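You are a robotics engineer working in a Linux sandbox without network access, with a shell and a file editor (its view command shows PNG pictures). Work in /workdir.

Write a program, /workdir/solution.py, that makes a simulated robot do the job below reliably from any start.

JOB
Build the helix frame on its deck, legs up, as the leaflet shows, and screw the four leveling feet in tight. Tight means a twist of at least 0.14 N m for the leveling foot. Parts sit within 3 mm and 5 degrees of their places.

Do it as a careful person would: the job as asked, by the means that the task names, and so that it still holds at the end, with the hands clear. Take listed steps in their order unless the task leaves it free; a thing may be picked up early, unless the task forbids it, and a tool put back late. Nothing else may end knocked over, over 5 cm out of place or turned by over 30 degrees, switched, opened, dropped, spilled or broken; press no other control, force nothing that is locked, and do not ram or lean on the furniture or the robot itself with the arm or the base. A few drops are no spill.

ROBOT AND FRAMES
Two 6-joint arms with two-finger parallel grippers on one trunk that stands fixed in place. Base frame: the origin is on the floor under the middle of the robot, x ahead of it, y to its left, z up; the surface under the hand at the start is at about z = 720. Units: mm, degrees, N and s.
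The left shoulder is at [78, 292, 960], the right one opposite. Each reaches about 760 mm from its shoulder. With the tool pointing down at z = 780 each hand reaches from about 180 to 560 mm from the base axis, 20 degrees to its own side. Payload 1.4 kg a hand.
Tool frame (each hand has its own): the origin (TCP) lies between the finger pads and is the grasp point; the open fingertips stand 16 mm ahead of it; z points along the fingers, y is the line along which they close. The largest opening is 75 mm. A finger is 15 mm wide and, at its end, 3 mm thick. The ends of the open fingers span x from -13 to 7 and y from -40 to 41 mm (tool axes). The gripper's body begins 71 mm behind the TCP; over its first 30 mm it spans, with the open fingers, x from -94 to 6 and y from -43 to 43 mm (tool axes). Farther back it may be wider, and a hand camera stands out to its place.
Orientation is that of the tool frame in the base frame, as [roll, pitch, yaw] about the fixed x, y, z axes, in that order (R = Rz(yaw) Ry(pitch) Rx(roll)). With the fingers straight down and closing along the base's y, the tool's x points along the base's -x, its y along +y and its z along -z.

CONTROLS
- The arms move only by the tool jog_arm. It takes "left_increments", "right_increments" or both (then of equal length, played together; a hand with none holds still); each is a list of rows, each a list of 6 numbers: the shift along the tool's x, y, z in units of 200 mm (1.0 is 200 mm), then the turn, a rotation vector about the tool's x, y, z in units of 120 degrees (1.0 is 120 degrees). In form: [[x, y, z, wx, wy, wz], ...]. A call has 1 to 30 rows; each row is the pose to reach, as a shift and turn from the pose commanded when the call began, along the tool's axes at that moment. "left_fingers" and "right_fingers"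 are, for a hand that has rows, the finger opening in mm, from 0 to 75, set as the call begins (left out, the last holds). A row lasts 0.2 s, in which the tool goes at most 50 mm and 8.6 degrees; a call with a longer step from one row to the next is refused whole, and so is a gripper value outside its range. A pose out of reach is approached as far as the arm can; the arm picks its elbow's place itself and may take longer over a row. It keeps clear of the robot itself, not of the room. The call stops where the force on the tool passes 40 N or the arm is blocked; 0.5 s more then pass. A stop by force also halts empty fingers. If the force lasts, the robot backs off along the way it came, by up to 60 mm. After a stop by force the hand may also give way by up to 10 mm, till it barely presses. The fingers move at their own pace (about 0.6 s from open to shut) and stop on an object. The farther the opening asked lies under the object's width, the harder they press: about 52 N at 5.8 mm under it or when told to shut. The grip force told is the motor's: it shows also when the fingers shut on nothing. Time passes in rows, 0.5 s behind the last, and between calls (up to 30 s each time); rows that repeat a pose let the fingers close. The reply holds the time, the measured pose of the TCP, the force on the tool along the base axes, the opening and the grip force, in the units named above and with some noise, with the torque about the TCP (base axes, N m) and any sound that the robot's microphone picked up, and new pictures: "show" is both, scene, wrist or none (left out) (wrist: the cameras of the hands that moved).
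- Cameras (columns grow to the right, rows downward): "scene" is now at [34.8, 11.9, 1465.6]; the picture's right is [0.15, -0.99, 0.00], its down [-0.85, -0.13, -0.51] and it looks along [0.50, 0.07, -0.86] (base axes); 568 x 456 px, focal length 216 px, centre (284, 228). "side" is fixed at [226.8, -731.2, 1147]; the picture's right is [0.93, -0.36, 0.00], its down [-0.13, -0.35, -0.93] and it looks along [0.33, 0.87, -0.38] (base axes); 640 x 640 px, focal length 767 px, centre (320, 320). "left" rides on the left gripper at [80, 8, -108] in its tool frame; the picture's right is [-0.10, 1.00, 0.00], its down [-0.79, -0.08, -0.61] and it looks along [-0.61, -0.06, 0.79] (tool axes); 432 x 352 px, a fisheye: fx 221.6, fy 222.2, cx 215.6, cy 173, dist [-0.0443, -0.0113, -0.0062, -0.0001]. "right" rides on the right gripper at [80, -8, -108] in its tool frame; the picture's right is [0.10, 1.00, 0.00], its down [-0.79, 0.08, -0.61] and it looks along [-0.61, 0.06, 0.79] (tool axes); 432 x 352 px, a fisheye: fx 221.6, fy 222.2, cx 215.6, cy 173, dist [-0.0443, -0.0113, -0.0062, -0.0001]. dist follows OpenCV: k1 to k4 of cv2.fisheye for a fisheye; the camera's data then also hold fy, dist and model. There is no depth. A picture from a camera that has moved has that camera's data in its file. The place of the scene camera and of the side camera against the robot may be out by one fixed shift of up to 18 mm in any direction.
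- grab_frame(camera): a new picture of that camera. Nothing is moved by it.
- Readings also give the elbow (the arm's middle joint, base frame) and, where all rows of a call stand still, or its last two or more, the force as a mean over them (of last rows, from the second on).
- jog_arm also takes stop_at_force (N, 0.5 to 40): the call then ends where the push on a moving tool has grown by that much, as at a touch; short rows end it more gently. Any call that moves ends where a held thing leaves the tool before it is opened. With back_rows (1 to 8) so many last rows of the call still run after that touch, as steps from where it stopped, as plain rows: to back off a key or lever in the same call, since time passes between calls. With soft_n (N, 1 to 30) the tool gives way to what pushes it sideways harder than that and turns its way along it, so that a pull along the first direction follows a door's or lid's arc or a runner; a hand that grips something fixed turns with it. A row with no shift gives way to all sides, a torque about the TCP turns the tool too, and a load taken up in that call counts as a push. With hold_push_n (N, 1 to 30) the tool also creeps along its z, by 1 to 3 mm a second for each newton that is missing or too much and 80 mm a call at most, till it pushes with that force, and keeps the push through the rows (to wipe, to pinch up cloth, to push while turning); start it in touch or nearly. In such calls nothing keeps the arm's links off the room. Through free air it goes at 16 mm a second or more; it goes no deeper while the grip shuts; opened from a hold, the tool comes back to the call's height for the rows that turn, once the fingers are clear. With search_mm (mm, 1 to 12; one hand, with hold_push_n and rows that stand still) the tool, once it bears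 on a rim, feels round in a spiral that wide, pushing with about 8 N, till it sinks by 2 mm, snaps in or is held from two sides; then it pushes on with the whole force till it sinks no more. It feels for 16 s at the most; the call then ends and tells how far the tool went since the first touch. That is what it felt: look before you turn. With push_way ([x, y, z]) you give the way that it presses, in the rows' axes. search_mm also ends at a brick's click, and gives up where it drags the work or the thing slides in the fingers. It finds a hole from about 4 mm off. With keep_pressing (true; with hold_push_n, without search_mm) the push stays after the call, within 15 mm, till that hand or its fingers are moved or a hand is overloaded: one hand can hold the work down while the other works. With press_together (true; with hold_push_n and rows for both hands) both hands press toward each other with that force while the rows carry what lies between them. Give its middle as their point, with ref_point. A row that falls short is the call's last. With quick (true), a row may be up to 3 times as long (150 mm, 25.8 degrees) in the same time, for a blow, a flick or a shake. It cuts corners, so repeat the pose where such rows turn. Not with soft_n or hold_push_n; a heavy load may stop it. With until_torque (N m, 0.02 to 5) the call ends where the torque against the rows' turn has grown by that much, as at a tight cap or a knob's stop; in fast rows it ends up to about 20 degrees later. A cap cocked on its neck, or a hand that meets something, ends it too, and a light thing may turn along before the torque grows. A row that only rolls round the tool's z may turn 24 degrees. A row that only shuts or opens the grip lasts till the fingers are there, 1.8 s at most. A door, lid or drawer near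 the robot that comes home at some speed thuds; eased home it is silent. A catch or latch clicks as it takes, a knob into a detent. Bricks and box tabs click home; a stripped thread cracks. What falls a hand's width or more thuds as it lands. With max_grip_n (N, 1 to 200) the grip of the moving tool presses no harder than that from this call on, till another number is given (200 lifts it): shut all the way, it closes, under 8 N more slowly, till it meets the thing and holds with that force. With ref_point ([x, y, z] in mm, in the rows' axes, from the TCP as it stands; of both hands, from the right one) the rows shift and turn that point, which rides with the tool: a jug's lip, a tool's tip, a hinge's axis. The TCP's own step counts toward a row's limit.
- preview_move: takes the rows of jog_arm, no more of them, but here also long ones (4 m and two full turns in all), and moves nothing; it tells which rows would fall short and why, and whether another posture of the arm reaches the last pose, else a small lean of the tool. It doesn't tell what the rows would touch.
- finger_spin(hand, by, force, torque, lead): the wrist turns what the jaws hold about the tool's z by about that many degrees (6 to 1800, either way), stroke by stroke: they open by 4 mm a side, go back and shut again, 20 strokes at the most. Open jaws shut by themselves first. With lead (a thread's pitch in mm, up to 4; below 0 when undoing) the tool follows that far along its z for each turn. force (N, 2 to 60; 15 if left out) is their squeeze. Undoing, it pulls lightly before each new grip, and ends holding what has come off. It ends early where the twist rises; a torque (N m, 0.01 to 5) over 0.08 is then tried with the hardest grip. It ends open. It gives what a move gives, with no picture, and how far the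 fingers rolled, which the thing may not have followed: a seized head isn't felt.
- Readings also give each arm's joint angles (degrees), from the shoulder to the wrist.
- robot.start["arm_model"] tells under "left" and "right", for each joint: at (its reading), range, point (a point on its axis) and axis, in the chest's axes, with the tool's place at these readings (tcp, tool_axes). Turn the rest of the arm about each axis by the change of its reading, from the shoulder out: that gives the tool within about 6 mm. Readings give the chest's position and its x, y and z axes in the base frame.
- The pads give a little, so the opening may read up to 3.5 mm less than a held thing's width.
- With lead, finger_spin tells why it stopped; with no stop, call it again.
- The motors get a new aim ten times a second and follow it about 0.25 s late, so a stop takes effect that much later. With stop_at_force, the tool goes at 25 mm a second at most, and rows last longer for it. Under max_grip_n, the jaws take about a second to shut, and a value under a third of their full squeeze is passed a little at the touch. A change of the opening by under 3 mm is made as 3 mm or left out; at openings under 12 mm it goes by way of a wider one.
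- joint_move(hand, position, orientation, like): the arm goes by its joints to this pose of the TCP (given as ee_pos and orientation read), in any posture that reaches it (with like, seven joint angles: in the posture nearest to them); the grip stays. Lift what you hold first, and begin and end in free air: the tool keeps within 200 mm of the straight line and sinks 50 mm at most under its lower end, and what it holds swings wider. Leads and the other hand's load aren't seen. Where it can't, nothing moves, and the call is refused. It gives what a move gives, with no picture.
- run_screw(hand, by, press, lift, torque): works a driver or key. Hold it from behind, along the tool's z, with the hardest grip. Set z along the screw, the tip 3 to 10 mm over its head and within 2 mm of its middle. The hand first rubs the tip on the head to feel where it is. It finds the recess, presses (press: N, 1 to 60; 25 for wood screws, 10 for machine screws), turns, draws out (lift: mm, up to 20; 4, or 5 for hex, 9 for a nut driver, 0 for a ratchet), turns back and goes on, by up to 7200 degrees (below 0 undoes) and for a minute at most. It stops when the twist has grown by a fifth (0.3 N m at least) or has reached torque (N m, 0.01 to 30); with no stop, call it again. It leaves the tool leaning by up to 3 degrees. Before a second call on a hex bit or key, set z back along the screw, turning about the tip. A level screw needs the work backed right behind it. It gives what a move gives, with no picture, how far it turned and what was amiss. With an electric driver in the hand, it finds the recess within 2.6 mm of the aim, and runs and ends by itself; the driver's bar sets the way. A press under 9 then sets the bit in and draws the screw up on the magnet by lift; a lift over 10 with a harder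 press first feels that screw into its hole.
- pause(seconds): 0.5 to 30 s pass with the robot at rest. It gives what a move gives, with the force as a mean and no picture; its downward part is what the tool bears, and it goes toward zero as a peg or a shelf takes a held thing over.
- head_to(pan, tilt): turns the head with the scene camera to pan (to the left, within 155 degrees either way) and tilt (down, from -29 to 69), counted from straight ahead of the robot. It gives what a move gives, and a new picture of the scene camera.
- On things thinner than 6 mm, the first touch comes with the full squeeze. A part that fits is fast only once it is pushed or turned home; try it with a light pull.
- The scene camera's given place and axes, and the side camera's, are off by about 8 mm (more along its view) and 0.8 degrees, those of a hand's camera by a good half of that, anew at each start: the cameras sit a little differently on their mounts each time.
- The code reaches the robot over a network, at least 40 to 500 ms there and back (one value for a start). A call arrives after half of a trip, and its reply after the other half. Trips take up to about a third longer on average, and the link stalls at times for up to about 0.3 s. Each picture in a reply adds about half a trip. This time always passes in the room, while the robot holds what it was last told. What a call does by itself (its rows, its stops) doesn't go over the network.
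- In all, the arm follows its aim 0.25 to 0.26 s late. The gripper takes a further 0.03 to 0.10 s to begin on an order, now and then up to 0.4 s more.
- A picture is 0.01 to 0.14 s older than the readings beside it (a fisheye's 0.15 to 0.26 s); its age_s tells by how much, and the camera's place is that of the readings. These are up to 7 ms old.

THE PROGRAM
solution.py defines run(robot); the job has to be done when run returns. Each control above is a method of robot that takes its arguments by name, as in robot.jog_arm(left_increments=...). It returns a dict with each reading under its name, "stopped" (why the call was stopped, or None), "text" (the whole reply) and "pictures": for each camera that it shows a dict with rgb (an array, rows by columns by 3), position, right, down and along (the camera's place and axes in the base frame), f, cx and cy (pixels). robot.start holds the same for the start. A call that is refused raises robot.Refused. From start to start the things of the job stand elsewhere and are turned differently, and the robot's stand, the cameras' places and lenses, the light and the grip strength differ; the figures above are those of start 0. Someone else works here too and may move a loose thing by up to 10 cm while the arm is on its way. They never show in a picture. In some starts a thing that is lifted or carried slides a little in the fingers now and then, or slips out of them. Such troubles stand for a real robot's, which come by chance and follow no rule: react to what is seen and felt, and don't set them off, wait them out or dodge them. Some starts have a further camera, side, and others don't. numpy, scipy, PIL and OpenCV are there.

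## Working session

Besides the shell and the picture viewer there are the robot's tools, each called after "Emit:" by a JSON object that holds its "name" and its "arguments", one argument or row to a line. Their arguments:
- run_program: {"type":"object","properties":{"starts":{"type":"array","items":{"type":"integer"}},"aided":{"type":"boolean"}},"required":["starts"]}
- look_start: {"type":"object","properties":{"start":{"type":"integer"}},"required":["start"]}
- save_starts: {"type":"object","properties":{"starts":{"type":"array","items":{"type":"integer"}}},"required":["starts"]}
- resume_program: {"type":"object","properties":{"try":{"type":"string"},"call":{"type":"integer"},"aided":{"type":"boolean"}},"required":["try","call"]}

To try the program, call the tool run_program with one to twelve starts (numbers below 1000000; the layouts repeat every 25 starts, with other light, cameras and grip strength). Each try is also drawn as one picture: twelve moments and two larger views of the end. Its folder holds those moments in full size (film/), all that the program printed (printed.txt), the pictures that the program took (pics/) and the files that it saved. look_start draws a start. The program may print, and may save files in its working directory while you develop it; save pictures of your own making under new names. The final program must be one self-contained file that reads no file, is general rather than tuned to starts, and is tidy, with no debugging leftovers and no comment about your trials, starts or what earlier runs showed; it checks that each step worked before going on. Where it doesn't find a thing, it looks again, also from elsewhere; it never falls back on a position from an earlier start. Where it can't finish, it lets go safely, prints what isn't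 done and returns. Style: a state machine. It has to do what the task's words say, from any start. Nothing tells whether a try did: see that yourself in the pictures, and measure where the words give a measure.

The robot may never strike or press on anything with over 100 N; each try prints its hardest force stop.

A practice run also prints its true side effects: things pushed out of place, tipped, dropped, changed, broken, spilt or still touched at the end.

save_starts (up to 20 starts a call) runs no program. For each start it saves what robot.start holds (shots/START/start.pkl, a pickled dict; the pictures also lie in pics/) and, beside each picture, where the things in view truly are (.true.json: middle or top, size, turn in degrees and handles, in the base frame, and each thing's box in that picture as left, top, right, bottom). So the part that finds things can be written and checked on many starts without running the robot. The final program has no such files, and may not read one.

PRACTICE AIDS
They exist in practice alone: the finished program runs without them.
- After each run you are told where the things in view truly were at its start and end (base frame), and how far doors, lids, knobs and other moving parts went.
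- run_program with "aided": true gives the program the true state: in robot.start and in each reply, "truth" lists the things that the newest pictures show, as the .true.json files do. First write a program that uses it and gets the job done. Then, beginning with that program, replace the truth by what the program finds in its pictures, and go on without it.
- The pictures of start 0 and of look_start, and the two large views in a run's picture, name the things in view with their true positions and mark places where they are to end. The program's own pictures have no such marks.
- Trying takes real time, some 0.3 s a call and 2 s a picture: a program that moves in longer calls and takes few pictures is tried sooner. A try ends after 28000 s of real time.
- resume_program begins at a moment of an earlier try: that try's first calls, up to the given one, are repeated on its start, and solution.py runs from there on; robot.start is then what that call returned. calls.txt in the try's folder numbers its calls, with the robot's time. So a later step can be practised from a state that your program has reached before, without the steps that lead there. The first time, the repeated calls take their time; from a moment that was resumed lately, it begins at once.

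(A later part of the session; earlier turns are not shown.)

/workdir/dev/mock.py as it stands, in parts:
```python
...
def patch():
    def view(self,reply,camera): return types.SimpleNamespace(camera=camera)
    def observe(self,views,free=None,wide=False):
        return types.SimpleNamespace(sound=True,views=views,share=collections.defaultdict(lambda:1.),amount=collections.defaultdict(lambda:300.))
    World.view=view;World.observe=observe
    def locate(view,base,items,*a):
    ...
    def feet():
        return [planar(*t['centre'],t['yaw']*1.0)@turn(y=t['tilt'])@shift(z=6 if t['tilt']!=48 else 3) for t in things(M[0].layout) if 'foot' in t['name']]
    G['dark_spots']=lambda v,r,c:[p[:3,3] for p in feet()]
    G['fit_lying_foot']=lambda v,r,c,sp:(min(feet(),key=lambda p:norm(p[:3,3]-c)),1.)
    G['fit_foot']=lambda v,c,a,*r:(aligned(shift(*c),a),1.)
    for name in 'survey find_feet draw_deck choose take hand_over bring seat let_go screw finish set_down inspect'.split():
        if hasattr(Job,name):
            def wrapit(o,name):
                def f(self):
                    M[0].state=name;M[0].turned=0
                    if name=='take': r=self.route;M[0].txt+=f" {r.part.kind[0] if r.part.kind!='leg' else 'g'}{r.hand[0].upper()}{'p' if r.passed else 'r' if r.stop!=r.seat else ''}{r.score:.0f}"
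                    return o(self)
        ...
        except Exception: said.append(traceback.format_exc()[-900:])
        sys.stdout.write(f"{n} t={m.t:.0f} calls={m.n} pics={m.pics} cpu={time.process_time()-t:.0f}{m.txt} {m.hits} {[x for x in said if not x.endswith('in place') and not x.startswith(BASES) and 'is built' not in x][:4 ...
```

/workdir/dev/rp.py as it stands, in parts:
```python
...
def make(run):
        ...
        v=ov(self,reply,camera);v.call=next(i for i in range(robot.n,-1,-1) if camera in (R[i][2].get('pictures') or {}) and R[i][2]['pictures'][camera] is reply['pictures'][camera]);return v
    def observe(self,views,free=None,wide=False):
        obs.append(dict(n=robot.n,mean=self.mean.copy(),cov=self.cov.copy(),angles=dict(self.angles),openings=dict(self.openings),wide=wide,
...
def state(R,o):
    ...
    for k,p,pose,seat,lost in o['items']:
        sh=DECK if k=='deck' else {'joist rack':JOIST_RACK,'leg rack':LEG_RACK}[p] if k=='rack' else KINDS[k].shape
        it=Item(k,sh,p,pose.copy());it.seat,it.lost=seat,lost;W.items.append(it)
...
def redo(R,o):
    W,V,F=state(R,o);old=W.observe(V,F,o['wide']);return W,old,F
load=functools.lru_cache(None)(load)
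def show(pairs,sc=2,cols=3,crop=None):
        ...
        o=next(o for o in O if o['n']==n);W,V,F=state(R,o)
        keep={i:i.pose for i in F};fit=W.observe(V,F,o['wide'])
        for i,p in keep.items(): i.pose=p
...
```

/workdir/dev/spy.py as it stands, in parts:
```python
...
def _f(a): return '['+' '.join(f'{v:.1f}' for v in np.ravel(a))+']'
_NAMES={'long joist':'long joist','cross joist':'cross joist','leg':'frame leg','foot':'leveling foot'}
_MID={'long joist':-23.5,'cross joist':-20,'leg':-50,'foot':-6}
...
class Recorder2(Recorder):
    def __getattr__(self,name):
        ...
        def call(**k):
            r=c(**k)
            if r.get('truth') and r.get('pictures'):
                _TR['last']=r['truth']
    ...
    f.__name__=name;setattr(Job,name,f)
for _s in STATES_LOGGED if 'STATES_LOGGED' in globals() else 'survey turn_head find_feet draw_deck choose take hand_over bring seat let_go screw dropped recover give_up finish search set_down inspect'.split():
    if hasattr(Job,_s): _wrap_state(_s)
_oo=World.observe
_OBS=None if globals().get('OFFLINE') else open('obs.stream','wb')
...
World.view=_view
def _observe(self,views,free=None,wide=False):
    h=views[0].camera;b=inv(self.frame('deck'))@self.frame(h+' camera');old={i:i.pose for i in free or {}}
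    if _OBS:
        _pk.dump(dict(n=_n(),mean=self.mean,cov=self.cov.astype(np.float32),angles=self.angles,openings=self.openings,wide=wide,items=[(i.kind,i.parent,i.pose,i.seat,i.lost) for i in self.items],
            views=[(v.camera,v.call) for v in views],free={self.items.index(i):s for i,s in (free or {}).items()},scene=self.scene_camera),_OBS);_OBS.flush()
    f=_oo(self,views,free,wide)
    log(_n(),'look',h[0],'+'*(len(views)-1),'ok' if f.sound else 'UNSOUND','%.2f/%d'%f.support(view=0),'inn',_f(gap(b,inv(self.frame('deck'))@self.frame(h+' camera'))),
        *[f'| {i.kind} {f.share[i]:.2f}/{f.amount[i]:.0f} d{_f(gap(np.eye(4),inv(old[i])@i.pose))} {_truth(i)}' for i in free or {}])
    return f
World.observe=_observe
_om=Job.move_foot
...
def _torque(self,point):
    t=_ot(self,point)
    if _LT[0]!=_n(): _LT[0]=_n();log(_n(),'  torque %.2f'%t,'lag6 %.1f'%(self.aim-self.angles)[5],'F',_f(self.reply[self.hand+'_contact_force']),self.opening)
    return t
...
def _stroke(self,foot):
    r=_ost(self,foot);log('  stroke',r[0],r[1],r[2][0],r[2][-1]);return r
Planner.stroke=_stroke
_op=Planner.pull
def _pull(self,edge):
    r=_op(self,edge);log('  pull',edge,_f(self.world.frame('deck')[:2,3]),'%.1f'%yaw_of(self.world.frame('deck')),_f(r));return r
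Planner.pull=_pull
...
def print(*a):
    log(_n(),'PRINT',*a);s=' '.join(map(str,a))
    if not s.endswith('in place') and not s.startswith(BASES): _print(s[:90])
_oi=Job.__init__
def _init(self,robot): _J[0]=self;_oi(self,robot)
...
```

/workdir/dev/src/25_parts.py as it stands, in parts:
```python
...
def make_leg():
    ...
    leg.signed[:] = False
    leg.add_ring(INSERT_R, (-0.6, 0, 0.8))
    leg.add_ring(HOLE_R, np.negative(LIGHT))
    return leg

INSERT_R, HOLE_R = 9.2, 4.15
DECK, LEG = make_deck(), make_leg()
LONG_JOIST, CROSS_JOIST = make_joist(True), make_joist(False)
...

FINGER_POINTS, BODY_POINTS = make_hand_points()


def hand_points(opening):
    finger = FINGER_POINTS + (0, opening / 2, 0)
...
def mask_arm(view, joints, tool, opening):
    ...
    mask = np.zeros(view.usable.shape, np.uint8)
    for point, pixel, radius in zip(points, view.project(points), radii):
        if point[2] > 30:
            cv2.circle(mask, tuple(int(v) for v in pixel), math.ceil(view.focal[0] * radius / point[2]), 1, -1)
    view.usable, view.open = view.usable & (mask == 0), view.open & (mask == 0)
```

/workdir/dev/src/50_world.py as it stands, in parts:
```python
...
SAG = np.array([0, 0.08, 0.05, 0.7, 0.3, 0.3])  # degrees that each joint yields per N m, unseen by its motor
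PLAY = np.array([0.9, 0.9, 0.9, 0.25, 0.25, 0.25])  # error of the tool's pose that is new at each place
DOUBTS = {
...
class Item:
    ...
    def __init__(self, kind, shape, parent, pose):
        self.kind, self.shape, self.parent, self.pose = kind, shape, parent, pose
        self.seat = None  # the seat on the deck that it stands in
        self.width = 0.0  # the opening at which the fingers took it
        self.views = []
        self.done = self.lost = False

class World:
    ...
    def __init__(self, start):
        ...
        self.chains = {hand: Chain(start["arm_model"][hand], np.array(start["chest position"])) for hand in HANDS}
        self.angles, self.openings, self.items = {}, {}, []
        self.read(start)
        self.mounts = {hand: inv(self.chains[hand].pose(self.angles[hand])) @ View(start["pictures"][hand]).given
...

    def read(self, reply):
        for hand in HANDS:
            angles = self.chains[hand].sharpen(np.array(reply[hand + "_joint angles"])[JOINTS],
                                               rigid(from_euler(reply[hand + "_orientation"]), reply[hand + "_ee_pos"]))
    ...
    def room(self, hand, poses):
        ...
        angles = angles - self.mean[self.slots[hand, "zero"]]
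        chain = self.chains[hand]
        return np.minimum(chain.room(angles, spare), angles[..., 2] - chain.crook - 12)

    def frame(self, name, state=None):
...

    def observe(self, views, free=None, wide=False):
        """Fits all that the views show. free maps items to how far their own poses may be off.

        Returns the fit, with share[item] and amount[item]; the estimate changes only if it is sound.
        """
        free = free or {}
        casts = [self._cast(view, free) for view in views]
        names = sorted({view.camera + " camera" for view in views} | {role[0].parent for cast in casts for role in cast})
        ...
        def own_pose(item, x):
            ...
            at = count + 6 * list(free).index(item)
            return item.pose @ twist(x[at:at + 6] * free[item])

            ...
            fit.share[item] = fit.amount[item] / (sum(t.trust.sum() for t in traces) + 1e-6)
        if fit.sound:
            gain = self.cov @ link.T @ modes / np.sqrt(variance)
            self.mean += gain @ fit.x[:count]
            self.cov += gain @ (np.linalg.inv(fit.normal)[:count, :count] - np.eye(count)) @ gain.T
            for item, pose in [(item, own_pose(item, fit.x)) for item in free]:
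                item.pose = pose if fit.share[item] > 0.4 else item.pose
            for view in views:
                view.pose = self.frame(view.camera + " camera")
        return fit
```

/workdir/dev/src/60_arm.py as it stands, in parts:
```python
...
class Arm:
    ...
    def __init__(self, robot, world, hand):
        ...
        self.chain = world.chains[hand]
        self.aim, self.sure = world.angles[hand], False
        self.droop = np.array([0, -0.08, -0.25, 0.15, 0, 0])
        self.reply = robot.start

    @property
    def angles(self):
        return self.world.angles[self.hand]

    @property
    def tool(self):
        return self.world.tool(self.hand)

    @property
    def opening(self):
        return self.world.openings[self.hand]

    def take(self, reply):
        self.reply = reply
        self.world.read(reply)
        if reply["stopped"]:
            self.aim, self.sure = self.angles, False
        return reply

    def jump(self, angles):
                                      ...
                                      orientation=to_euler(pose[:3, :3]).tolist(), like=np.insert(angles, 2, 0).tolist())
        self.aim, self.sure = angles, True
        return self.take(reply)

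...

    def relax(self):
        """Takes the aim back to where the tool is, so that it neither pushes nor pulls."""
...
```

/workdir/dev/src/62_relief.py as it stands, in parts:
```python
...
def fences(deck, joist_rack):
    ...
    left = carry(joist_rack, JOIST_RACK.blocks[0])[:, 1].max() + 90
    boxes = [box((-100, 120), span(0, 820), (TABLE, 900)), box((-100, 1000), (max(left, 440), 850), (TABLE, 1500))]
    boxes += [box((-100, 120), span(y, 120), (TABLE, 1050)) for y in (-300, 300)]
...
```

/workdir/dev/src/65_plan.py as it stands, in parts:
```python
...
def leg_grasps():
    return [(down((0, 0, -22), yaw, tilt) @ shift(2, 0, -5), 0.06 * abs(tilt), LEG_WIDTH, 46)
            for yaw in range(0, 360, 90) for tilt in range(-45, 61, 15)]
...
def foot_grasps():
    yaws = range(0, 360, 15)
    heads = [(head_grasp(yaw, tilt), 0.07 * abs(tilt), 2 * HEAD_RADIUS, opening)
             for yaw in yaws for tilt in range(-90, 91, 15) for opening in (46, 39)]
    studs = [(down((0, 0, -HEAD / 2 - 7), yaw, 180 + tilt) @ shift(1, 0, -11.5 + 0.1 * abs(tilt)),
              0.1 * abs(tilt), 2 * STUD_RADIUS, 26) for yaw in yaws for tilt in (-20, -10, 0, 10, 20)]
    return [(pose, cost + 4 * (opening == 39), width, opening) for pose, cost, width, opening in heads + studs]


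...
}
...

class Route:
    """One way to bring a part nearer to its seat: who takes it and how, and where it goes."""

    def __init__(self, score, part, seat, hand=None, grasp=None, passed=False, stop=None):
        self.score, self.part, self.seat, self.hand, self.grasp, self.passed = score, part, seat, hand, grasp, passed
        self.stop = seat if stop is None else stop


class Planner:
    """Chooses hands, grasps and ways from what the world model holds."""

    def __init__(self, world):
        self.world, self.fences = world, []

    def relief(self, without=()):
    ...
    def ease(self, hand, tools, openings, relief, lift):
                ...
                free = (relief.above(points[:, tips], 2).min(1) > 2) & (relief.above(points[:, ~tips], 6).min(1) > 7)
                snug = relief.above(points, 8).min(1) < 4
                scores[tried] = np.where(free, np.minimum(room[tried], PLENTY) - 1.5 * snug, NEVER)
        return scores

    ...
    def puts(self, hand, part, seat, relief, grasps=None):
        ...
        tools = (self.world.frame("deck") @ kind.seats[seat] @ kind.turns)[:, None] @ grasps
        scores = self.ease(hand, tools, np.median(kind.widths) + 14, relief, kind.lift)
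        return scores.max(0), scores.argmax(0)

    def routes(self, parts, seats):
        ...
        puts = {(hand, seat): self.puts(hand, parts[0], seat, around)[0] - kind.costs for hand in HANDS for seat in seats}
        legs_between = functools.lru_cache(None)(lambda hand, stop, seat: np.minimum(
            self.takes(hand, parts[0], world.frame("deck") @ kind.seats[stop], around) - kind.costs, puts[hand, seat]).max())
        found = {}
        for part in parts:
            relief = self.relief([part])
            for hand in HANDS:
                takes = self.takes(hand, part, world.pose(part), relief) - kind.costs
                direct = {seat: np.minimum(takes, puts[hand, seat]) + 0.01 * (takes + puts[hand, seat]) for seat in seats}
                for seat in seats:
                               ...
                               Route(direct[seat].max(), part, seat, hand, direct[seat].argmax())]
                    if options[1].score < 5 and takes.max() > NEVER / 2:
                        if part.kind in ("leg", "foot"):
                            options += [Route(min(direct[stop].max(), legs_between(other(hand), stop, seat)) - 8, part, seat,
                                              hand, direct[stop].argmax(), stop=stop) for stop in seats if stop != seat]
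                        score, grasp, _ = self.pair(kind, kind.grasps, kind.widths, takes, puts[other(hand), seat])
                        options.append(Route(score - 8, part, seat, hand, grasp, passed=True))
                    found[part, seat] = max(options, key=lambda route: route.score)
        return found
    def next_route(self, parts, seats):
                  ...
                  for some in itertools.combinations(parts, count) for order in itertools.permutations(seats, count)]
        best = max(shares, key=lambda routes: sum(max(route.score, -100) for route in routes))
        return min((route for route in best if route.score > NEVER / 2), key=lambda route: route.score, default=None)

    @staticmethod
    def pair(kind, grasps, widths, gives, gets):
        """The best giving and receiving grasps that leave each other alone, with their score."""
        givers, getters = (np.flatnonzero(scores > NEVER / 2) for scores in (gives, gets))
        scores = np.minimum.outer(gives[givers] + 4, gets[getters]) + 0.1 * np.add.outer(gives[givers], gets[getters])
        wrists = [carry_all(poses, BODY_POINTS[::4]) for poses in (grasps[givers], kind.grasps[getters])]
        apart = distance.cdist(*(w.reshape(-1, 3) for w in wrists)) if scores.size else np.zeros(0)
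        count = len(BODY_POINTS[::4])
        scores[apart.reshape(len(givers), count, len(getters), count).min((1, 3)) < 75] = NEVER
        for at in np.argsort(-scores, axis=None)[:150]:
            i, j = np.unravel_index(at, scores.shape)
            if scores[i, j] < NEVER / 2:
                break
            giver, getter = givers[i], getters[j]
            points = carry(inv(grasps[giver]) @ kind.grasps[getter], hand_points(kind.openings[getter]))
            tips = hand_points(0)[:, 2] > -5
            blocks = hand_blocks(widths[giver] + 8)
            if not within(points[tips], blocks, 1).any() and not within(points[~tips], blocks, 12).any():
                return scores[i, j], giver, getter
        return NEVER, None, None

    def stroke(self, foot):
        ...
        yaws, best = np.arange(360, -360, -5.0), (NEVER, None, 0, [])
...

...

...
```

```bash
cd /workdir/dev; cp -r src /tmp/src_013
python3 - <<'E'
def sub(p,*pairs):
    s=open(p).read()
    for a,b in zip(pairs[::2],pairs[1::2]):
        assert s.count(a)==1,(p,a,s.count(a));s=s.replace(a,b)
    open(p,'w').write(s)
sub('src/25_parts.py','''    leg.add_ring(INSERT_R, (-0.6, 0, 0.8))
    leg.add_ring(HOLE_R, np.negative(LIGHT))''','''    leg.add_ring(9.2, (-0.6, 0, 0.8))
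    leg.add_ring(4.15, np.negative(LIGHT))''','INSERT_R, HOLE_R = 9.2, 4.15\n','',
'''    for point, pixel, radius in zip(points, view.project(points), radii):
        if point[2] > 30:
            cv2.circle(mask, tuple(int(v) for v in pixel), math.ceil(view.focal[0] * radius / point[2]), 1, -1)
''','''    depths = points[:, 2] if view.dist is None else np.linalg.norm(points, axis=1) * (points[:, 2] > 0)
    for depth, pixel, radius in zip(depths, view.project(points), radii):
        if depth > 30:
            cv2.circle(mask, tuple(int(v) for v in pixel), math.ceil(view.focal[0] * radius / depth), 1, -1)
''',
'''FINGER_POINTS, BODY_POINTS = make_hand_points()
''','''FINGER_POINTS, BODY_POINTS = make_hand_points()
HAND_CORNERS = np.array([(x, side * y, z) for side in (1, -1) for x, y, z in (
    (7, 28, 16), (-10, 28, 16), (7, 48, -50), (-102, 48, -48), (-94, 46, -100), (108, 24, -98), (108, 24, -132))], float)
''')
sub('src/50_world.py','''        self.seat = None  # the seat on the deck that it stands in
        self.width = 0.0  # the opening at which the fingers took it
        self.views = []
''','''        self.seat = self.target = None  # the seat on the deck that it stands in, and the one that it is meant for
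        self.origin = None  # the parent and pose from which it was taken
        self.width = 0.0  # the opening at which the fingers took it
        self.turned = 0.0  # how far it has been screwed in
        self.shunned = 0.0  # for each grasp, how much speaks against trying it again
        self.views = []
''',
'''        self.angles, self.openings, self.items = {}, {}, []
''','''        self.angles, self.openings, self.items, self.stops = {}, {}, [], 0
''',
'''    def read(self, reply):
''','''    def read(self, reply):
        self.stops += bool(reply.get("stopped"))
''',
'''        chain = self.chains[hand]
        return np.minimum(chain.room(angles, spare), angles[..., 2] - chain.crook - 12)
''','''        hull = carry_all(np.asarray(poses), HAND_CORNERS)[..., ::2] - self.mean[self.slots[hand, "base"]][::2]
        off_trunk = np.linalg.norm(np.maximum(hull - TRUNK, 0), axis=-1).min(-1)
        chain = self.chains[hand]
        return np.min([chain.room(angles, spare), angles[..., 2] - chain.crook - 12, off_trunk - 44], 0)

    def spare(self, hand, poses):
        """The length of arm that is left to stretch at each of these poses."""
        return self._solved(hand, poses)[1]
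''',
'''PLAY = np.array''','''TRUNK = (130, 840)  # front and top of the robot's own plate, from which the arms keep their distance
PLAY = np.array''',
'''    def observe(self, views, free=None, wide=False):
        """Fits all that the views show. free maps items to how far their own poses may be off.

        Returns the fit, with share[item] and amount[item]; the estimate changes only if it is sound.
        """
        free = free or {}
''','''    def measure(self, views, free=None, wide=False):
        """Fits all that the views show. free maps items to how far their own poses may be off.

        Returns the fit, with the share and the amount of each item's edges that were found.
        """
        free = free or {}
''',
'''        if fit.sound:
            gain = self.cov @ link.T @ modes / np.sqrt(variance)
            self.mean += gain @ fit.x[:count]
            self.cov += gain @ (np.linalg.inv(fit.normal)[:count, :count] - np.eye(count)) @ gain.T
            for item, pose in [(item, own_pose(item, fit.x)) for item in free]:
                item.pose = pose if fit.share[item] > 0.4 else item.pose
            for view in views:
                view.pose = self.frame(view.camera + " camera")
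        return fit
''','''        fit.gain = self.cov @ link.T @ modes / np.sqrt(variance)
        fit.poses = {item: own_pose(item, fit.x) for item in free if fit.share[item] > 0.4}
        return fit

    def accept(self, fit):
        """Takes a fit into the estimate if it is sound."""
        if fit.sound:
            count = fit.gain.shape[1]
            self.mean += fit.gain @ fit.x[:count]
            self.cov += fit.gain @ (np.linalg.inv(fit.normal)[:count, :count] - np.eye(count)) @ fit.gain.T
            for item, pose in fit.poses.items():
                item.pose = pose
            for view in fit.views:
                view.pose = self.frame(view.camera + " camera")
            for base in BASES:
                self.loosen(base, (0.3, 0.3, 0.06))
        return fit
''',
'''twist(x[at:at + 6] * free[item])''','''twist(x[at:at + 6] * np.asarray(free[item]))''')
sub('src/60_arm.py','''        self.aim, self.sure = world.angles[hand], False
''','''        self.aim, self.synced = world.angles[hand], None
''','''    def take(self, reply):
        self.reply = reply
        self.world.read(reply)
        if reply["stopped"]:
            self.aim, self.sure = self.angles, False
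        return reply
''','''    @property
    def sure(self):
        """Whether the aim is known exactly: a stop of either arm resets it to where the tool is."""
        return self.synced == self.world.stops and abs(self.aim - self.angles).max() < 2.5

    def take(self, reply):
        self.reply = reply
        self.world.read(reply)
        if reply["stopped"]:
            self.aim = self.angles
        return reply
''','''        self.aim, self.sure = angles, True
''','''        self.aim, self.synced = angles, self.world.stops
''','''    def relax(self):''','''    def reach(self, goal, near=1.5, tries=3, **options):
        """Settles again and again, aiming against its miss, till it is near a pose. Returns the miss in mm."""
        bias = np.zeros(6)
        for _ in range(tries):
            stopped = self.settle(nudge(goal, bias), **options)["stopped"]
            miss = gap(self.tool, goal)
            if stopped or norm(miss[:3]) < near:
                break
            bias += 0.4 * miss
        return norm(miss[:3])

    def relax(self):''')
sub('src/62_relief.py','box((-100, 120), span(0, 820), (TABLE, 900))','box((-100, 145), span(0, 820), (TABLE, 865))')
sub('src/65_plan.py','''    return [(down((0, 0, -22), yaw, tilt) @ shift(2, 0, -5), 0.06 * abs(tilt), LEG_WIDTH, 46)''',
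'''    return [(down((0, 0, -22), yaw, tilt) @ shift(2, 0, -5), 0.04 * abs(tilt) + 0.002 * tilt ** 2, LEG_WIDTH, 46)''',
'''    yaws = range(0, 360, 15)
    heads = [(head_grasp(yaw, tilt), 0.07 * abs(tilt), 2 * HEAD_RADIUS, opening)
             for yaw in yaws for tilt in range(-90, 91, 15) for opening in (46, 39)]
    studs = [(down((0, 0, -HEAD / 2 - 7), yaw, 180 + tilt) @ shift(1, 0, -11.5 + 0.1 * abs(tilt)),
              0.1 * abs(tilt), 2 * STUD_RADIUS, 26) for yaw in yaws for tilt in (-20, -10, 0, 10, 20)]
    return [(pose, cost + 4 * (opening == 39), width, opening) for pose, cost, width, opening in heads + studs]
''','''    """The same grasps of head and stud from each of the foot's like turns."""
    heads = [(head_grasp(0, tilt), 0.07 * abs(tilt) + cramped, 2 * HEAD_RADIUS, opening)
             for tilt in range(-90, 91, 15) for opening, cramped in ((46, 0), (39, 4))]
    studs = [(down((0, 0, -HEAD / 2 - 7), 0, 180 + tilt) @ shift(1, 0, -11.5 + 0.1 * abs(tilt)),
              0.03 * abs(tilt), 2 * STUD_RADIUS, 24) for tilt in range(-50, 51, 10)]
    return [(turn(z=yaw) @ pose, *rest) for yaw in range(0, 360, 15) for pose, *rest in heads + studs]
''',
'''    """One way to bring a part nearer to its seat: who takes it and how, and where it goes."""

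    def __init__(self, score, part, seat, hand=None, grasp=None, passed=False, stop=None):
        self.score, self.part, self.seat, self.hand, self.grasp, self.passed = score, part, seat, hand, grasp, passed
        self.stop = seat if stop is None else stop
''','''    """One way to bring a part nearer to its seat: who takes it and how, and where it goes.

    It may be passed to the other hand, stop in another seat, or be laid down anew in the pose rest.
    """

    def __init__(self, score, part, seat, hand=None, grasp=None, passed=False, stop=None, rest=None):
        self.score, self.part, self.seat, self.hand, self.grasp = score, part, seat, hand, grasp
        self.passed, self.stop, self.rest = passed, seat if stop is None else stop, rest
''',
'''                snug = relief.above(points, 8).min(1) < 4
                scores[tried] = np.where(free, np.minimum(room[tried], PLENTY) - 1.5 * snug, NEVER)
''','''                snug = sum(relief.above(points, margin).min(1) < 2 for margin in (6, 12))
                scores[tried] = np.where(free, np.minimum(room[tried], PLENTY) - 2 * snug, NEVER)
''',
'''        scores = self.ease(hand, tools, np.median(kind.widths) + 14, relief, kind.lift)
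''','''        scores = self.ease(hand, tools, np.median(kind.widths) + 14, relief, kind.lift)
        scores -= 0.2 * np.clip(45 - self.world.spare(hand, tools), 0, 45)  # a stretched arm is less exact
''',
'''                takes = self.takes(hand, part, world.pose(part), relief) - kind.costs
''','''                takes = self.takes(hand, part, world.pose(part), relief) - kind.costs - part.shunned
''',
'''                    if options[1].score < 5 and takes.max() > NEVER / 2:
                        if part.kind in ("leg", "foot"):
                            options += [Route(min(direct[stop].max(), legs_between(other(hand), stop, seat)) - 8, part, seat,
                                              hand, direct[stop].argmax(), stop=stop) for stop in seats if stop != seat]
                        score, grasp, _ = self.pair(kind, kind.grasps, kind.widths, takes, puts[other(hand), seat])
                        options.append(Route(score - 8, part, seat, hand, grasp, passed=True))
''','''                    hard = options[1].score < 5 and takes.max() > NEVER / 2
                    if hard and part.kind in ("leg", "foot"):
                        options += [Route(min(direct[stop].max(), onward(stop, seat)) - 8, part, seat, hand,
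                                          direct[stop].argmax(), stop=stop) for stop in seats if stop != seat]
                    if hard and part.kind != "foot":
                        score, grasp, _ = self.pair(kind, kind.grasps, kind.widths, takes, puts[other(hand), seat])
                        options.append(Route(score - 8, part, seat, hand, grasp, passed=True))
''',
'''        legs_between = functools.lru_cache(None)(lambda hand, stop, seat: np.minimum(
            self.takes(hand, parts[0], world.frame("deck") @ kind.seats[stop], around) - kind.costs, puts[hand, seat]).max())
        found = {}
''','''
        @functools.lru_cache(None)
        def onward(stop, seat):
            start = world.frame("deck") @ kind.seats[stop]
            return max(np.minimum(self.takes(hand, parts[0], start, around) - kind.costs, puts[hand, seat]).max()
                       for hand in HANDS)

        found = {}
''',
'''        best = max(shares, key=lambda routes: sum(max(route.score, -100) for route in routes))
        return min((route for route in best if route.score > NEVER / 2), key=lambda route: route.score, default=None)
''','''        best = max(shares, key=lambda routes: sum(max(route.score, -100) for route in routes))
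        for route in sorted(best, key=lambda route: route.score):
            if route.score < -6 and route.part.kind == "foot":
                route = max(route, self.turnover(route.part, seats), key=lambda option: option.score)
            if route.score > NEVER / 2:
                return route
        return None

    def turnover(self, foot, seats):
        """A route on which a foot is laid down anew, nearer to upright, at a spot from which it can be seated."""
        world, kind, relief = self.world, KINDS["foot"], self.relief([foot])
        pose, best = world.pose(foot), Route(NEVER, foot, None)
        spots = np.dstack([GRID, np.zeros(GRID.shape[:2])])[::5, ::5].reshape(-1, 3)
        spots = spots[(relief.above(spots, 30) > -TABLE - 7) & (spots[:, 0] > self.edge + 60)
                      & (np.linalg.norm(spots - pose[:3, 3] * (1, 1, 0), axis=1) < 220)]

        def by_grasp(scores):
            return scores.reshape(len(kind.turns), -1)

        for hand in HANDS:
            takes = by_grasp(self.takes(hand, foot, pose, relief) - kind.costs - foot.shunned)
            if takes.max() < NEVER / 2 or not len(spots):
                continue
            puts = np.max([by_grasp(self.puts(hand, foot, seat, relief)[0] - kind.costs).max(0) for seat in seats], 0)
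            open_ = sum(relief.above(spots, margin) > -TABLE - 25 for margin in (50, 70))
            rank = np.minimum(world.room(hand, np.array([down(spot + (TABLE + 30) * EZ) for spot in spots])), 20) + 5 * open_
            for spot, yaw, tilt in itertools.product(spread_out(spots, rank, 50, 8), range(0, 360, 30), (50, 94, 108)):
                laid = planar(*spot, yaw) @ turn(y=tilt)
                laid[:3, 3] = resting(relief)(laid[None, :3, 3], laid[None, :3, 2])[0][0] + 2 * EZ
                there = by_grasp(self.takes(hand, foot, laid, relief) - kind.costs)
                first = np.minimum(takes.max(0), there.max(0))
                score = min(first.max(), np.minimum(there.max(0), puts).max() + 4) + 0.1 * first.max() - 0.03 * tilt - 8
                if score > best.score:
                    style = first.argmax()
                    taken, left = (scores[:, style].argmax() * takes.shape[1] + style for scores in (takes, there))
                    best = Route(score, foot, None, hand, taken, rest=laid @ kind.grasps[left] @ inv(kind.grasps[taken]))
        return best
''',
'''        self.world, self.fences = world, []
''','''        self.world, self.fences, self.edge = world, [], None
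''',
'''    def pull(self, edge):''','''    def pull(self):''','max(edge + 105, 345)','max(self.edge + 105, 345)',
'''class Route:''','''def spread_out(spots, ranks, apart, count):
    """The best of these spots that keep apart from each other."""
    chosen = []
    for spot in spots[np.argsort(-ranks)]:
        if len(chosen) < count and all(norm(spot - rival) > apart for rival in chosen):
            chosen.append(spot)
    return chosen


class Route:''')
E
cat > sub.py <<'E'
def sub(p,*pairs):
    s=open(p).read()
    for a,b in zip(pairs[::2],pairs[1::2]):
        assert s.count(a)==1,(p,a,s.count(a));s=s.replace(a,b)
    open(p,'w').write(s)
E
```

```text
(no output)
```

```bash
cd /workdir/dev; cat > src/70_screw.py <<'E'
# ---------------------------------------------------------------- turning a foot

TURNS = 1440.0  # degrees that a foot takes to run down its thread


class Turner:
    """Turns the foot in a leg about its own axis with one hand; yaws falls clockwise over one stroke."""

    def __init__(self, arm, foot, leg, tilt, yaws):
        self.arm, self.foot, self.leg, self.tilt, self.yaws = arm, foot, leg, tilt, yaws
        self.yaw, self.idling = yaws[0], [0.05]

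    @property
    def top(self):
        return self.arm.world.pose(self.leg)[:3, 3]

    @property
    def grips(self):
        return abs(self.arm.opening - 2 * HEAD_RADIUS + 1.5) < 3.5 and not self.arm.reply["stopped"]

    @property
    def strain(self):
        """The twist, in N m, beyond what the wrist and the thread take while the foot runs freely."""
        return self.arm.torque(self.top) - np.median(self.idling)

    def tool(self, rise=0.0, yaw=None):
        height = HEAD / 2 + THREAD * max(0.0, 1 - self.foot.turned / TURNS) + 0.085 * self.tilt + rise
        return shift(*self.top + height * EZ) @ head_grasp(self.yaw if yaw is None else yaw, self.tilt, 3.5)

    def sweep(self, yaw, rise):
        yaws, self.yaw = np.linspace(self.yaw, yaw, 3 + int(abs(yaw - self.yaw) / 16)), yaw
        return self.arm.led([self.tool(rise, step) for step in yaws])[1:]

    def go_back(self, yaw):
        """Swings the open fingers to a yaw, and takes a picture there."""
        aims = self.sweep(yaw, 3)
        self.arm.play(aims + self.arm.shaken([self.tool()] * 9, [*np.linspace(1.5, 0.6, 8), 0]), show=True, quick=True)

    def turn(self, by):
        self.foot.turned += by
        aims = self.sweep(self.yaw - by, -2)
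        self.arm.play(aims if by > 5 else aims[-1:], quick=True)

    def release(self):
        self.arm.play(self.arm.shaken([shift(z=1.5) @ self.arm.tool] * 3, [1, 1, 0]), fingers=50)
E
cat > src/90_job.py <<'E'
# ---------------------------------------------------------------- the job

PARKS = {"left": down((270, 310, 980)), "right": down((270, -390, 980))}
IN_BERTH = {"long joist": (3, 0.6, 0.3, 0.5, 0.1, 0.3), "cross joist": (3, 0.6, 0.3, 0.5, 0.1, 0.3),
            "leg": (1.5, 1.5, 0.3, 1, 1, 1.5)}
IN_SEAT = {"long joist": (0.3, 0.3, 0.2, 0.3, 0.1, 0.1), "cross joist": (0.3, 0.3, 0.2, 0.3, 0.1, 0.1),
           "leg": (0.8, 0.8, 0.3, 0.6, 0.6, 1)}
ASTRAY = (3, 3, 6, 2, 2, 2)
BEARINGS = {"long joist": [(-60, 0, -47), (60, 0, -47)], "cross joist": [(-105, 0, -40), (105, 0, -40)],
            "leg": [(0, 0, -LEG_HEIGHT)], "foot": [(0, 0, -HEAD / 2 - STUD)]}
PROBES = np.array([(x, y, 0) for x in np.arange(-5, 5.1, 0.5) for y in np.arange(-5, 5.1, 0.5)])


def ledges(name, seat):
    """The heights over its seat at which a part may catch on its way down, with the offset that gets it past each."""
    outward = np.sign(KINDS[name].seats[seat][:3, 3]) * (1, 1, 0)
    if name == "long joist":
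        return [(32, 3.5 * outward)] * bool(outward.any()) + [(7, 0 * outward)]
    if name == "cross joist":
        return [(40, 0.7 * outward), (32, 0.7 * outward), (20, 0 * outward)]
    if name == "leg":
        return [(40, -2.5 * outward), (32, 1.0 * outward)]
    return [(7, 0 * outward)]


class Setback(Exception):
    """Something went wrong; the job goes on with the given state."""

    def __init__(self, trouble, state):
        super().__init__(trouble)
        self.state = state


class Job:
    """A state machine: each state is a method that returns the next one, or raises a Setback."""

    def __init__(self, robot):
        self.robot, self.world = robot, World(robot.start)
        self.planner = Planner(self.world)
        self.arms = {hand: Arm(robot, self.world, hand) for hand in HANDS}
        self.route, self.turner, self.like = None, None, np.eye(4)
        self.feet_seen, self.no_feet = False, []
        self.setbacks = self.pulls = 0
        self.world.items = [
            Item("deck", DECK, "deck", np.eye(4)), Item("rack", JOIST_RACK, "joist rack", np.eye(4)),
            Item("rack", LEG_RACK, "leg rack", np.eye(4)), *(Item("leg", LEG, "leg rack", berth) for berth in LEG_BERTHS),
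            *(Item(name, KINDS[name].shape, "joist rack", berth) for name, berth in JOIST_BERTHS)]

    def run(self):
        state = self.begin
        while state:
            try:
                state = state()
            except (Setback, self.robot.Refused) as trouble:
                print(trouble)
                self.setbacks += 1
                state = getattr(trouble, "state", self.recover)
                if self.setbacks > 12:
                    state = {13: self.give_up, 14: self.finish}.get(self.setbacks, self.report)

    # ------------------------------------------------------------ helpers

    def parts(self, name):
        return [item for item in self.world.items if item.kind == name]

    def leg_in(self, seat):
        return next(leg for leg in self.parts("leg") if leg.seat == seat)

    def travel(self, hand, goal, opening=None, show=False):
        arm = self.arms[hand]
        stops = [stop + arm.droop for stop in self.planner.way(hand, goal, opening or arm.opening)]
        stopped = arm.play([*np.repeat(stops, 2, axis=0), stops[-1]], fingers=opening, show=show)["stopped"]
        self.check_grip(hand)
        if stopped:
            raise Setback(f"the {hand} arm met something on its way", self.recover)
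        if not arm.sure:
            arm.jump(stops[-1])

    def park(self, hand):
        if norm(gap(self.arms[hand].tool, PARKS[hand])[:3]) > 50:
            self.travel(hand, PARKS[hand])

    def check_grip(self, hand):
        part = self.world.held(hand)
        if part and abs(self.arms[hand].opening - part.width) > 3.5:
            self.leave(part)
            part.lost = True
            raise Setback(f"the {part.kind} has slipped out of the fingers", self.recover)

    def leave(self, part):
        """Notes that a part now lies loose where it is thought to be."""
        place = self.world.pose(part)
        self.world.attach(part, min(BASES, key=lambda base: norm(gap(self.world.frame(base), place)[:3])))
        part.seat, part.views = None, []

    def clasp(self, hand, part, grasp):
        """Shuts the fingers on a part, and tells whether they hold it."""
        arm, kind = self.arms[hand], KINDS[part.kind]
        arm.grip(0, max_grip_n=45 if part.kind == "foot" else 200)
        if not -3.5 < arm.opening - kind.widths[grasp] < 2.5:
            return False
        self.world.attach(part, hand)
        off = inv(kind.grasps[grasp]) @ inv(part.pose)
        part.pose = inv(kind.grasps[grasp] @ twist(np.r_[off[:3, 3], rotvec(off[:3, :3])] * (1, 0, 1, 0, 1, 0)))
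        part.seat, part.width = None, arm.opening
        return True

    def seat_pose(self, part, seat):
        """Where a part is to be, in the deck's frame."""
        pose = KINDS[part.kind].seats[seat] @ self.like
        if part.kind == "foot":
            pose[:2, 3] = self.leg_in(seat).pose[:2, 3]
        return pose

    def misfit(self, part, seat):
        """How far the points on which a part bears are from their places, along the deck's axes."""
        pose = inv(self.world.frame("deck")) @ self.world.pose(part)
        return carry(pose, BEARINGS[part.kind]) - carry(self.seat_pose(part, seat), BEARINGS[part.kind])

    # ------------------------------------------------------------ looking

    def view(self, camera):
        pictures = (self.arms[camera].reply.pop("pictures", None) if camera in HANDS else None) or {}
        return self.world.view({"pictures": pictures} if camera in pictures else self.robot.grab_frame(camera=camera), camera)

    def look(self, hand, free=None, wide=False):
        views = [self.view(hand)]
        fit = self.world.measure(views, free, wide)
        return self.world.accept(fit if fit.sound or wide else self.world.measure(views, free, True))

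    def look_from(self, hand, point, far, yaw, free=None):
        self.travel(hand, self.planner.vantage(hand, point, far, yaw), None if self.world.held(hand) else 75, True)
        return self.look(hand, free, True)

    def refit(self, cameras, part, tight, loose):
        """Looks at a part, and takes it to be off by more than tight only where that fits clearly better."""
        views = [self.view(camera) for camera in cameras]
        fit, rival = self.world.measure(views, {part: tight}), self.world.measure(views, {part: loose}, True)
        better = rival.sound and (not fit.sound or rival.amount[part] > 1.04 * fit.amount[part] + 4)
        return self.world.accept(rival if better else fit)

    def move_foot(self, foot, pose):
        """Gives a foot a new place and axis; how it is turned about the axis is kept."""
        foot.pose = inv(self.world.frame(foot.parent)) @ rigid(aligned(self.world.pose(foot), pose[:3, 2])[:3, :3], pose[:3, 3])

    def refit_foot(self, foot, views, *doubts):
        """Fits a foot with each of these doubts of place and axis; a later one has to fit clearly better."""
        pose, best = self.world.pose(foot), (0.0, None)
        for spread, swing in doubts:
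            found, score = fit_foot(views, pose[:3, 3], pose[:3, 2], spread, np.radians(swing), near(pose, spread, abs(swing).max()))
            if score > best[0] + 0.12:
                best = score, found
        if best[0] > 0.7:
            self.move_foot(foot, best[1])
        return best[0] > 0.7

    def sight(self, hand, part):
        """Looks at a part that stands or lies free, and tells whether it is still there."""
        if part.kind == "foot":
            fit = self.look(hand)
        elif part.seat is None:
            fit = self.refit([hand], part, IN_BERTH[part.kind], ASTRAY)
        else:
            fit = self.refit([hand], part, IN_SEAT[part.kind], ASTRAY)
        if not fit.sound:
            raise Setback("things are not where they were", self.survey)
        if part.kind != "foot":
            return fit.share[part] > 0.45
        if part.seat is not None:
            return self.refit_foot(part, fit.views, (np.diag([0.7, 0.7, 0.3]), np.eye(3)), (np.diag([2, 2, 4]), 4 * np.eye(3)))
        relief, centre = self.planner.relief([part]), self.world.pose(part)[:3, 3]
        pose, score = max((fit_lying_foot(fit.views, relief, centre, spread) for spread in (3, 7)), key=lambda found: found[1])
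        if score < 0.8:
            return False
        joint_pose, joint_score = fit_lying_foot(part.views[-2:] + fit.views, relief, pose[:3, 3], 2)
        agreed = joint_score > score - 0.2
        part.views = part.views * bool(agreed) + fit.views
        self.move_foot(part, joint_pose if agreed else pose)
        return True

    def check_hold(self, part, thorough):
        """Measures how a part lies in the fingers, and where the deck is."""
        hand = part.parent
        if part.kind == "foot":
            fit = self.look(hand, {self.leg_in(self.route.stop): IN_SEAT["leg"]})
            across = self.arms[hand].tool[:3, 1]
            aside = unit(np.cross(across, self.world.pose(part)[:3, 3] - fit.views[0].pose[:3, 3]))
            plane = np.eye(3) - 0.9 * np.outer(across, across)
            doubts = [(0.3 * np.eye(3) + 0.8 * np.outer(aside, aside), 2 * plane), (3.5 * plane, 12 * plane)]
            self.refit_foot(part, fit.views, *doubts[:1 + thorough])
        else:
            across = abs(part.pose[1, :3])
            slid = np.r_[(0.4 if part.kind == "leg" else 1, 0.4, 0.8) * (1 - across), 0.5 * across]
            fit = (self.refit([hand, "scene"], part, 0.25 + slid, 0.25 + 8 * slid) if thorough
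                   else self.look(hand, {part: 0.25 + slid}))
        if not fit.sound:
            raise Setback("the deck is not where it was", self.survey)

    # ------------------------------------------------------------ finding things

    def begin(self):
        for hand, arm in self.arms.items():
            arm.jump(self.world.readings(hand, PARKS[hand]))
        return self.survey

    def survey(self):
        """Finds the deck and both racks, first from the head and then from each hand."""
        world, planner = self.world, self.planner
        for hand in HANDS:
            self.park(hand)
        view = self.view("scene")
        for base in BASES:
            items = [item for item in world.items if item.parent == base and not item.lost and item.kind != "foot"]
            pose, score = locate(view, base, items)
            if score < 0.3:
                raise Setback(f"the {base} is not in sight", self.turn_head)
            if base == "deck" and abs(wrap(yaw_of(pose) - yaw_of(world.frame(base)))) > 90:
                pose = pose @ turn(z=180)
            world.place(base, pose, (14, 14, 2))
        world.accept(world.measure([view]))
        if planner.edge is None:
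            planner.edge = table_edge(view, world.frame("deck"))
            planner.fences = fences(world.frame("deck"), world.frame("joist rack"))
        for hand, base, offset in (("left", "deck", (-40, 110, 20)), ("left", "joist rack", (-40, -60, 40)),
                                   ("right", "deck", (-40, -130, 20))):
            self.park(other(hand))
            if not self.look_from(hand, world.frame(base)[:3, 3] + offset, 300, 0).sound:
                raise Setback(f"the {hand} hand doesn't see the {base} where the head does", self.turn_head)
        return self.find_feet

    def turn_head(self):
        pan, tilt = self.robot.start["head pan, tilt"]
        side = (-1) ** self.setbacks
        self.world.read(self.robot.head_to(pan=pan + 12 * side, tilt=min(tilt + 5 * side, 68)))
        return self.survey

    def find_feet(self):
        """Looks over the leg rack, and where one got lost, for the feet that lie loose."""
        world = self.world
        losses = [world.pose(foot)[:3, 3] * (1, 1, 0) + TABLE * EZ for foot in self.parts("foot") if foot.lost]
        loose = [foot for foot in self.parts("foot") if foot.seat is None and foot.parent not in HANDS]
        looks = [("right", carry(world.frame("leg rack"), (x, y, 15)), yaw)
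                 for x, y, yaw in ((-80, 50, 25), (70, 70, 20), (60, 20, -25), (-70, 30, -25))]
        looks += [(HANDS[int(spot[1] < 100)], spot + offset, yaw) for spot in losses
                  for offset, yaw in (((-50, 50, 20), 20), ((40, 0, 20), 0), ((-50, -50, 20), -20))]
        views = []
        for hand, point, yaw in looks:
            self.park(other(hand))
            views += self.look_from(hand, point, 270, yaw).views
        spots = np.dstack([GRID, np.full(GRID.shape[:2], TABLE)])
        region = (abs(carry(inv(world.frame("leg rack")), spots)[..., :2] - (0, 30)) < (240, 200)).all(-1)
        for spot in losses:
            region |= np.linalg.norm(spots - spot, axis=-1) < 240
        relief = self.planner.relief(loose)
        found = [fit_lying_foot(views, relief, spot, 5) for spot in dark_spots(views, region, 14 + 10 * len(losses))]
        world.items = [item for item in world.items if item not in loose]
        for pose, score in sorted(found, key=lambda entry: -entry[1]):
            taken = [world.pose(foot) for foot in self.parts("foot")] + self.no_feet * bool(score < 1.0)
            if score > 0.75 and len(self.parts("foot")) < 4 and all(norm(gap(pose, rival)[:3]) > 22 for rival in taken):
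                world.items.append(Item("foot", FOOT, "leg rack", inv(world.frame("leg rack")) @ pose))
                world.items[-1].views = views[:4]
        world.items += [foot for foot in loose if foot.lost][:4 - len(self.parts("foot"))]
        self.feet_seen = all(leg.done for leg in self.parts("leg"))
        return self.choose if self.route else self.draw_deck

    # ------------------------------------------------------------ building

    def draw_deck(self):
        """Pulls the deck by one of its brackets to where the arms reach all of it."""
        world, planner = self.world, self.planner
        way, relief = planner.pull(), planner.relief()
        if norm(way) < 25 + 10 * self.pulls or self.pulls > 2:
            return self.choose
        grasps = np.array([down((i * x, j * y, 38), yaw + flip, tilt) for i in (1, -1) for j in (1, -1)
                           for x, y, yaw in ((101, 86, 90), (116, 71, 0)) for flip in (0, 180) for tilt in range(-20, 41, 10)])
        tools, beyond = world.frame("deck") @ grasps, way + 5 * unit(way)
        scores = {hand: np.minimum(planner.ease(hand, tools, 28, relief, 50), world.room(hand, shift(*beyond) @ tools))
                  - 0.02 * tools[:, 0, 3] + 8 * -tools[:, 2, 2] for hand in HANDS}
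        hand = max(HANDS, key=lambda side: scores[side].max())
        arm, grasp = self.arms[hand], grasps[scores[hand].argmax()]
        self.park(other(hand))
        self.travel(hand, shift(z=50) @ world.frame("deck") @ grasp, 28, True)
        if not self.look(hand, wide=True).sound:
            raise Setback("the deck is not where it was", self.survey)
        self.pulls += 1
        arm.settle(world.frame("deck") @ grasp)
        arm.grip(0, max_grip_n=200)
        if abs(arm.opening - JOIST_WIDTH) < 3:
            start, hold = arm.tool, inv(arm.tool) @ world.frame("deck")
            lever = (start[:3, 3] - world.frame("deck")[:3, 3])[1]
            arm.play(arm.shaken(arm.line(nudge(start, np.r_[beyond, 0, 0, -0.022 * lever]), 5), 1.0))
            arm.relax()
            world.place("deck", arm.tool @ hold, (5, 5, 1.5))
        arm.grip(28)
        arm.slide(shift(z=70) @ arm.tool, show=True)
        if not self.look(hand, wide=True).sound:
            raise Setback("the deck is not where it was pulled to", self.survey)
        return self.draw_deck

    def choose(self):
        """Picks the next part, in the leaflet's order, and plans its route."""
        if any(self.world.held(hand) for hand in HANDS):
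            return self.carry_on
        for name, kind in KINDS.items():
            seats = [seat for seat in range(len(kind.seats)) if not any(p.done and p.seat == seat for p in self.parts(name))]
            if seats:
                break
        else:
            return self.finish
        if name == "foot" and not self.feet_seen:
            return self.find_feet
        parts = [part for part in self.parts(name) if not part.done and not part.lost]
        for part in parts:
            if part.seat is not None:
                parts, seats = [part], [part.target]
            if part.turned:
                self.route = Route(0, part, part.seat)
                return self.screw
        route = self.planner.next_route(parts, seats) if parts else None
        if route is None:
            raise Setback(f"no {name} can be taken", self.survey)
        self.route, route.part.target = route, route.seat
        return self.take

    def take(self):
        world, route = self.world, self.route
        hand, part, kind = route.hand, route.part, KINDS[route.part.kind]
        arm, planned = self.arms[hand], world.pose(part) @ kind.grasps[route.grasp]

        def goal():
            return world.pose(part) @ kind.grasps[route.grasp]

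        self.park(other(hand))
        self.travel(hand, shift(z=kind.lift) @ planned, kind.openings[route.grasp], True)
        if not self.sight(hand, part):
            return self.look_again
        if max(map(norm, gap(planned, goal()).reshape(2, 3))) > 9:
            raise Setback(f"the {part.kind} lies otherwise than thought", self.choose)
        arm.settle(goal(), show=True)
        self.look(hand, {} if part.kind == "foot" else {part: np.array(IN_BERTH[part.kind]) / 2})
        miss, part.origin = norm(gap(arm.tool, goal())[:3]), world.pose(part)
        if miss > 1.8 and arm.reach(goal(), 2.5, 2) > 4.5 or not self.clasp(hand, part, route.grasp):
            arm.grip(kind.openings[route.grasp])
            arm.slide(shift(z=kind.lift) @ arm.tool)
            self.shun(part, route.grasp)
            raise Setback(f"the fingers missed the {part.kind}", self.choose)
        arm.slide(shift(z=kind.lift) @ arm.tool, 6)
        self.check_grip(hand)
        return self.carry_on

    @staticmethod
    def shun(part, grasp):
        grasps = KINDS[part.kind].grasps
        unlike = np.linalg.norm((grasps - grasps[grasp]) * (2, 2, 2, 0.04), axis=(1, 2))
        part.shunned = part.shunned + 6 * np.exp(-unlike ** 2 / 2)

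    def look_again(self):
        """Looks from elsewhere for a part that wasn't seen where it should be."""
        part, hand = self.route.part, self.route.hand
        place = self.world.pose(part)
        for yaw in (30, -30):
            self.travel(hand, self.planner.vantage(hand, place[:3, 3], 230, yaw), 75, True)
            if self.sight(hand, part):
                self.shun(part, self.route.grasp)
                raise Setback(f"the {part.kind} is hard to see", self.choose)
        self.no_feet += [place] * (part.kind == "foot")
        self.leave(part)
        part.lost = True
        raise Setback(f"the {part.kind} is not where it was", self.survey)

    def carry_on(self):
        route = self.route
        if route.rest is not None:
            return self.set_down
        return self.hand_over if route.passed and route.part.parent == route.hand else self.bring

    def set_down(self):
        """Lays the held part down in the pose that the route names."""
        part, lift = self.route.part, KINDS[self.route.part.kind].lift
        arm, goal = self.arms[part.parent], self.route.rest @ inv(part.pose)
        self.travel(arm.hand, shift(z=lift) @ goal, show=True)
        self.look(arm.hand)
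        arm.settle(goal, 4)
        arm.grip(part.width + 14)
        self.leave(part)
        arm.slide(shift(z=lift) @ arm.tool)
        self.feet_seen = False
        raise Setback(f"the {part.kind} is laid down to be taken anew", self.choose)

    def put_back(self):
        self.route.rest = self.route.part.origin
        return self.set_down

    def hand_over(self):
        world, route, part = self.world, self.route, self.route.part
        kind, giver = KINDS[part.kind], part.parent
        taker = other(giver)
        arm, given = self.arms[taker], inv(part.pose)
        gets = self.planner.puts(taker, part, route.stop, self.planner.relief())[0] - kind.costs
        _, _, grasp = self.planner.pair(kind, given[None], [part.width], np.zeros(1), gets)
        place = None if grasp is None else self.planner.meeting(part, giver, given, kind.grasps[grasp])
        if place is None:
            raise Setback(f"the {part.kind} can't be handed over", self.put_back)
        self.park(taker)
        self.travel(giver, place @ given)
        self.arms[giver].settle(place @ given)
        self.check_grip(giver)

        def goal(back):
            return world.pose(part) @ kind.grasps[grasp] @ shift(z=-back)

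        opening = kind.openings[grasp] + 10
        self.travel(taker, goal(STAND_OFF), opening, True)
        for back, slack, cameras in ((32, 7, [taker, "scene"]), (0, 2, [taker])):
            doubt = np.array([1, 1, 1, 0.3, 0.3, 0.3]) * slack
            fit = world.accept(world.measure([self.view(camera) for camera in cameras], {part: doubt}, slack > 3))
            if fit.share[part] < 0.45:
                arm.slide(goal(STAND_OFF))
                raise Setback(f"the other hand doesn't see the {part.kind}", self.hand_over)
            arm.settle(goal(back), show=back > 0)
        if not self.clasp(taker, part, grasp):
            arm.grip(opening)
            arm.slide(goal(STAND_OFF))
            raise Setback(f"the other hand missed the {part.kind}", self.hand_over)
        self.arms[giver].grip(self.arms[giver].opening + 18)
        self.arms[giver].slide(self.arms[giver].tool @ shift(z=-STAND_OFF))
        self.park(giver)
        return self.bring

    def bring(self):
        """Carries the part to just over its seat, and measures how it lies in the fingers."""
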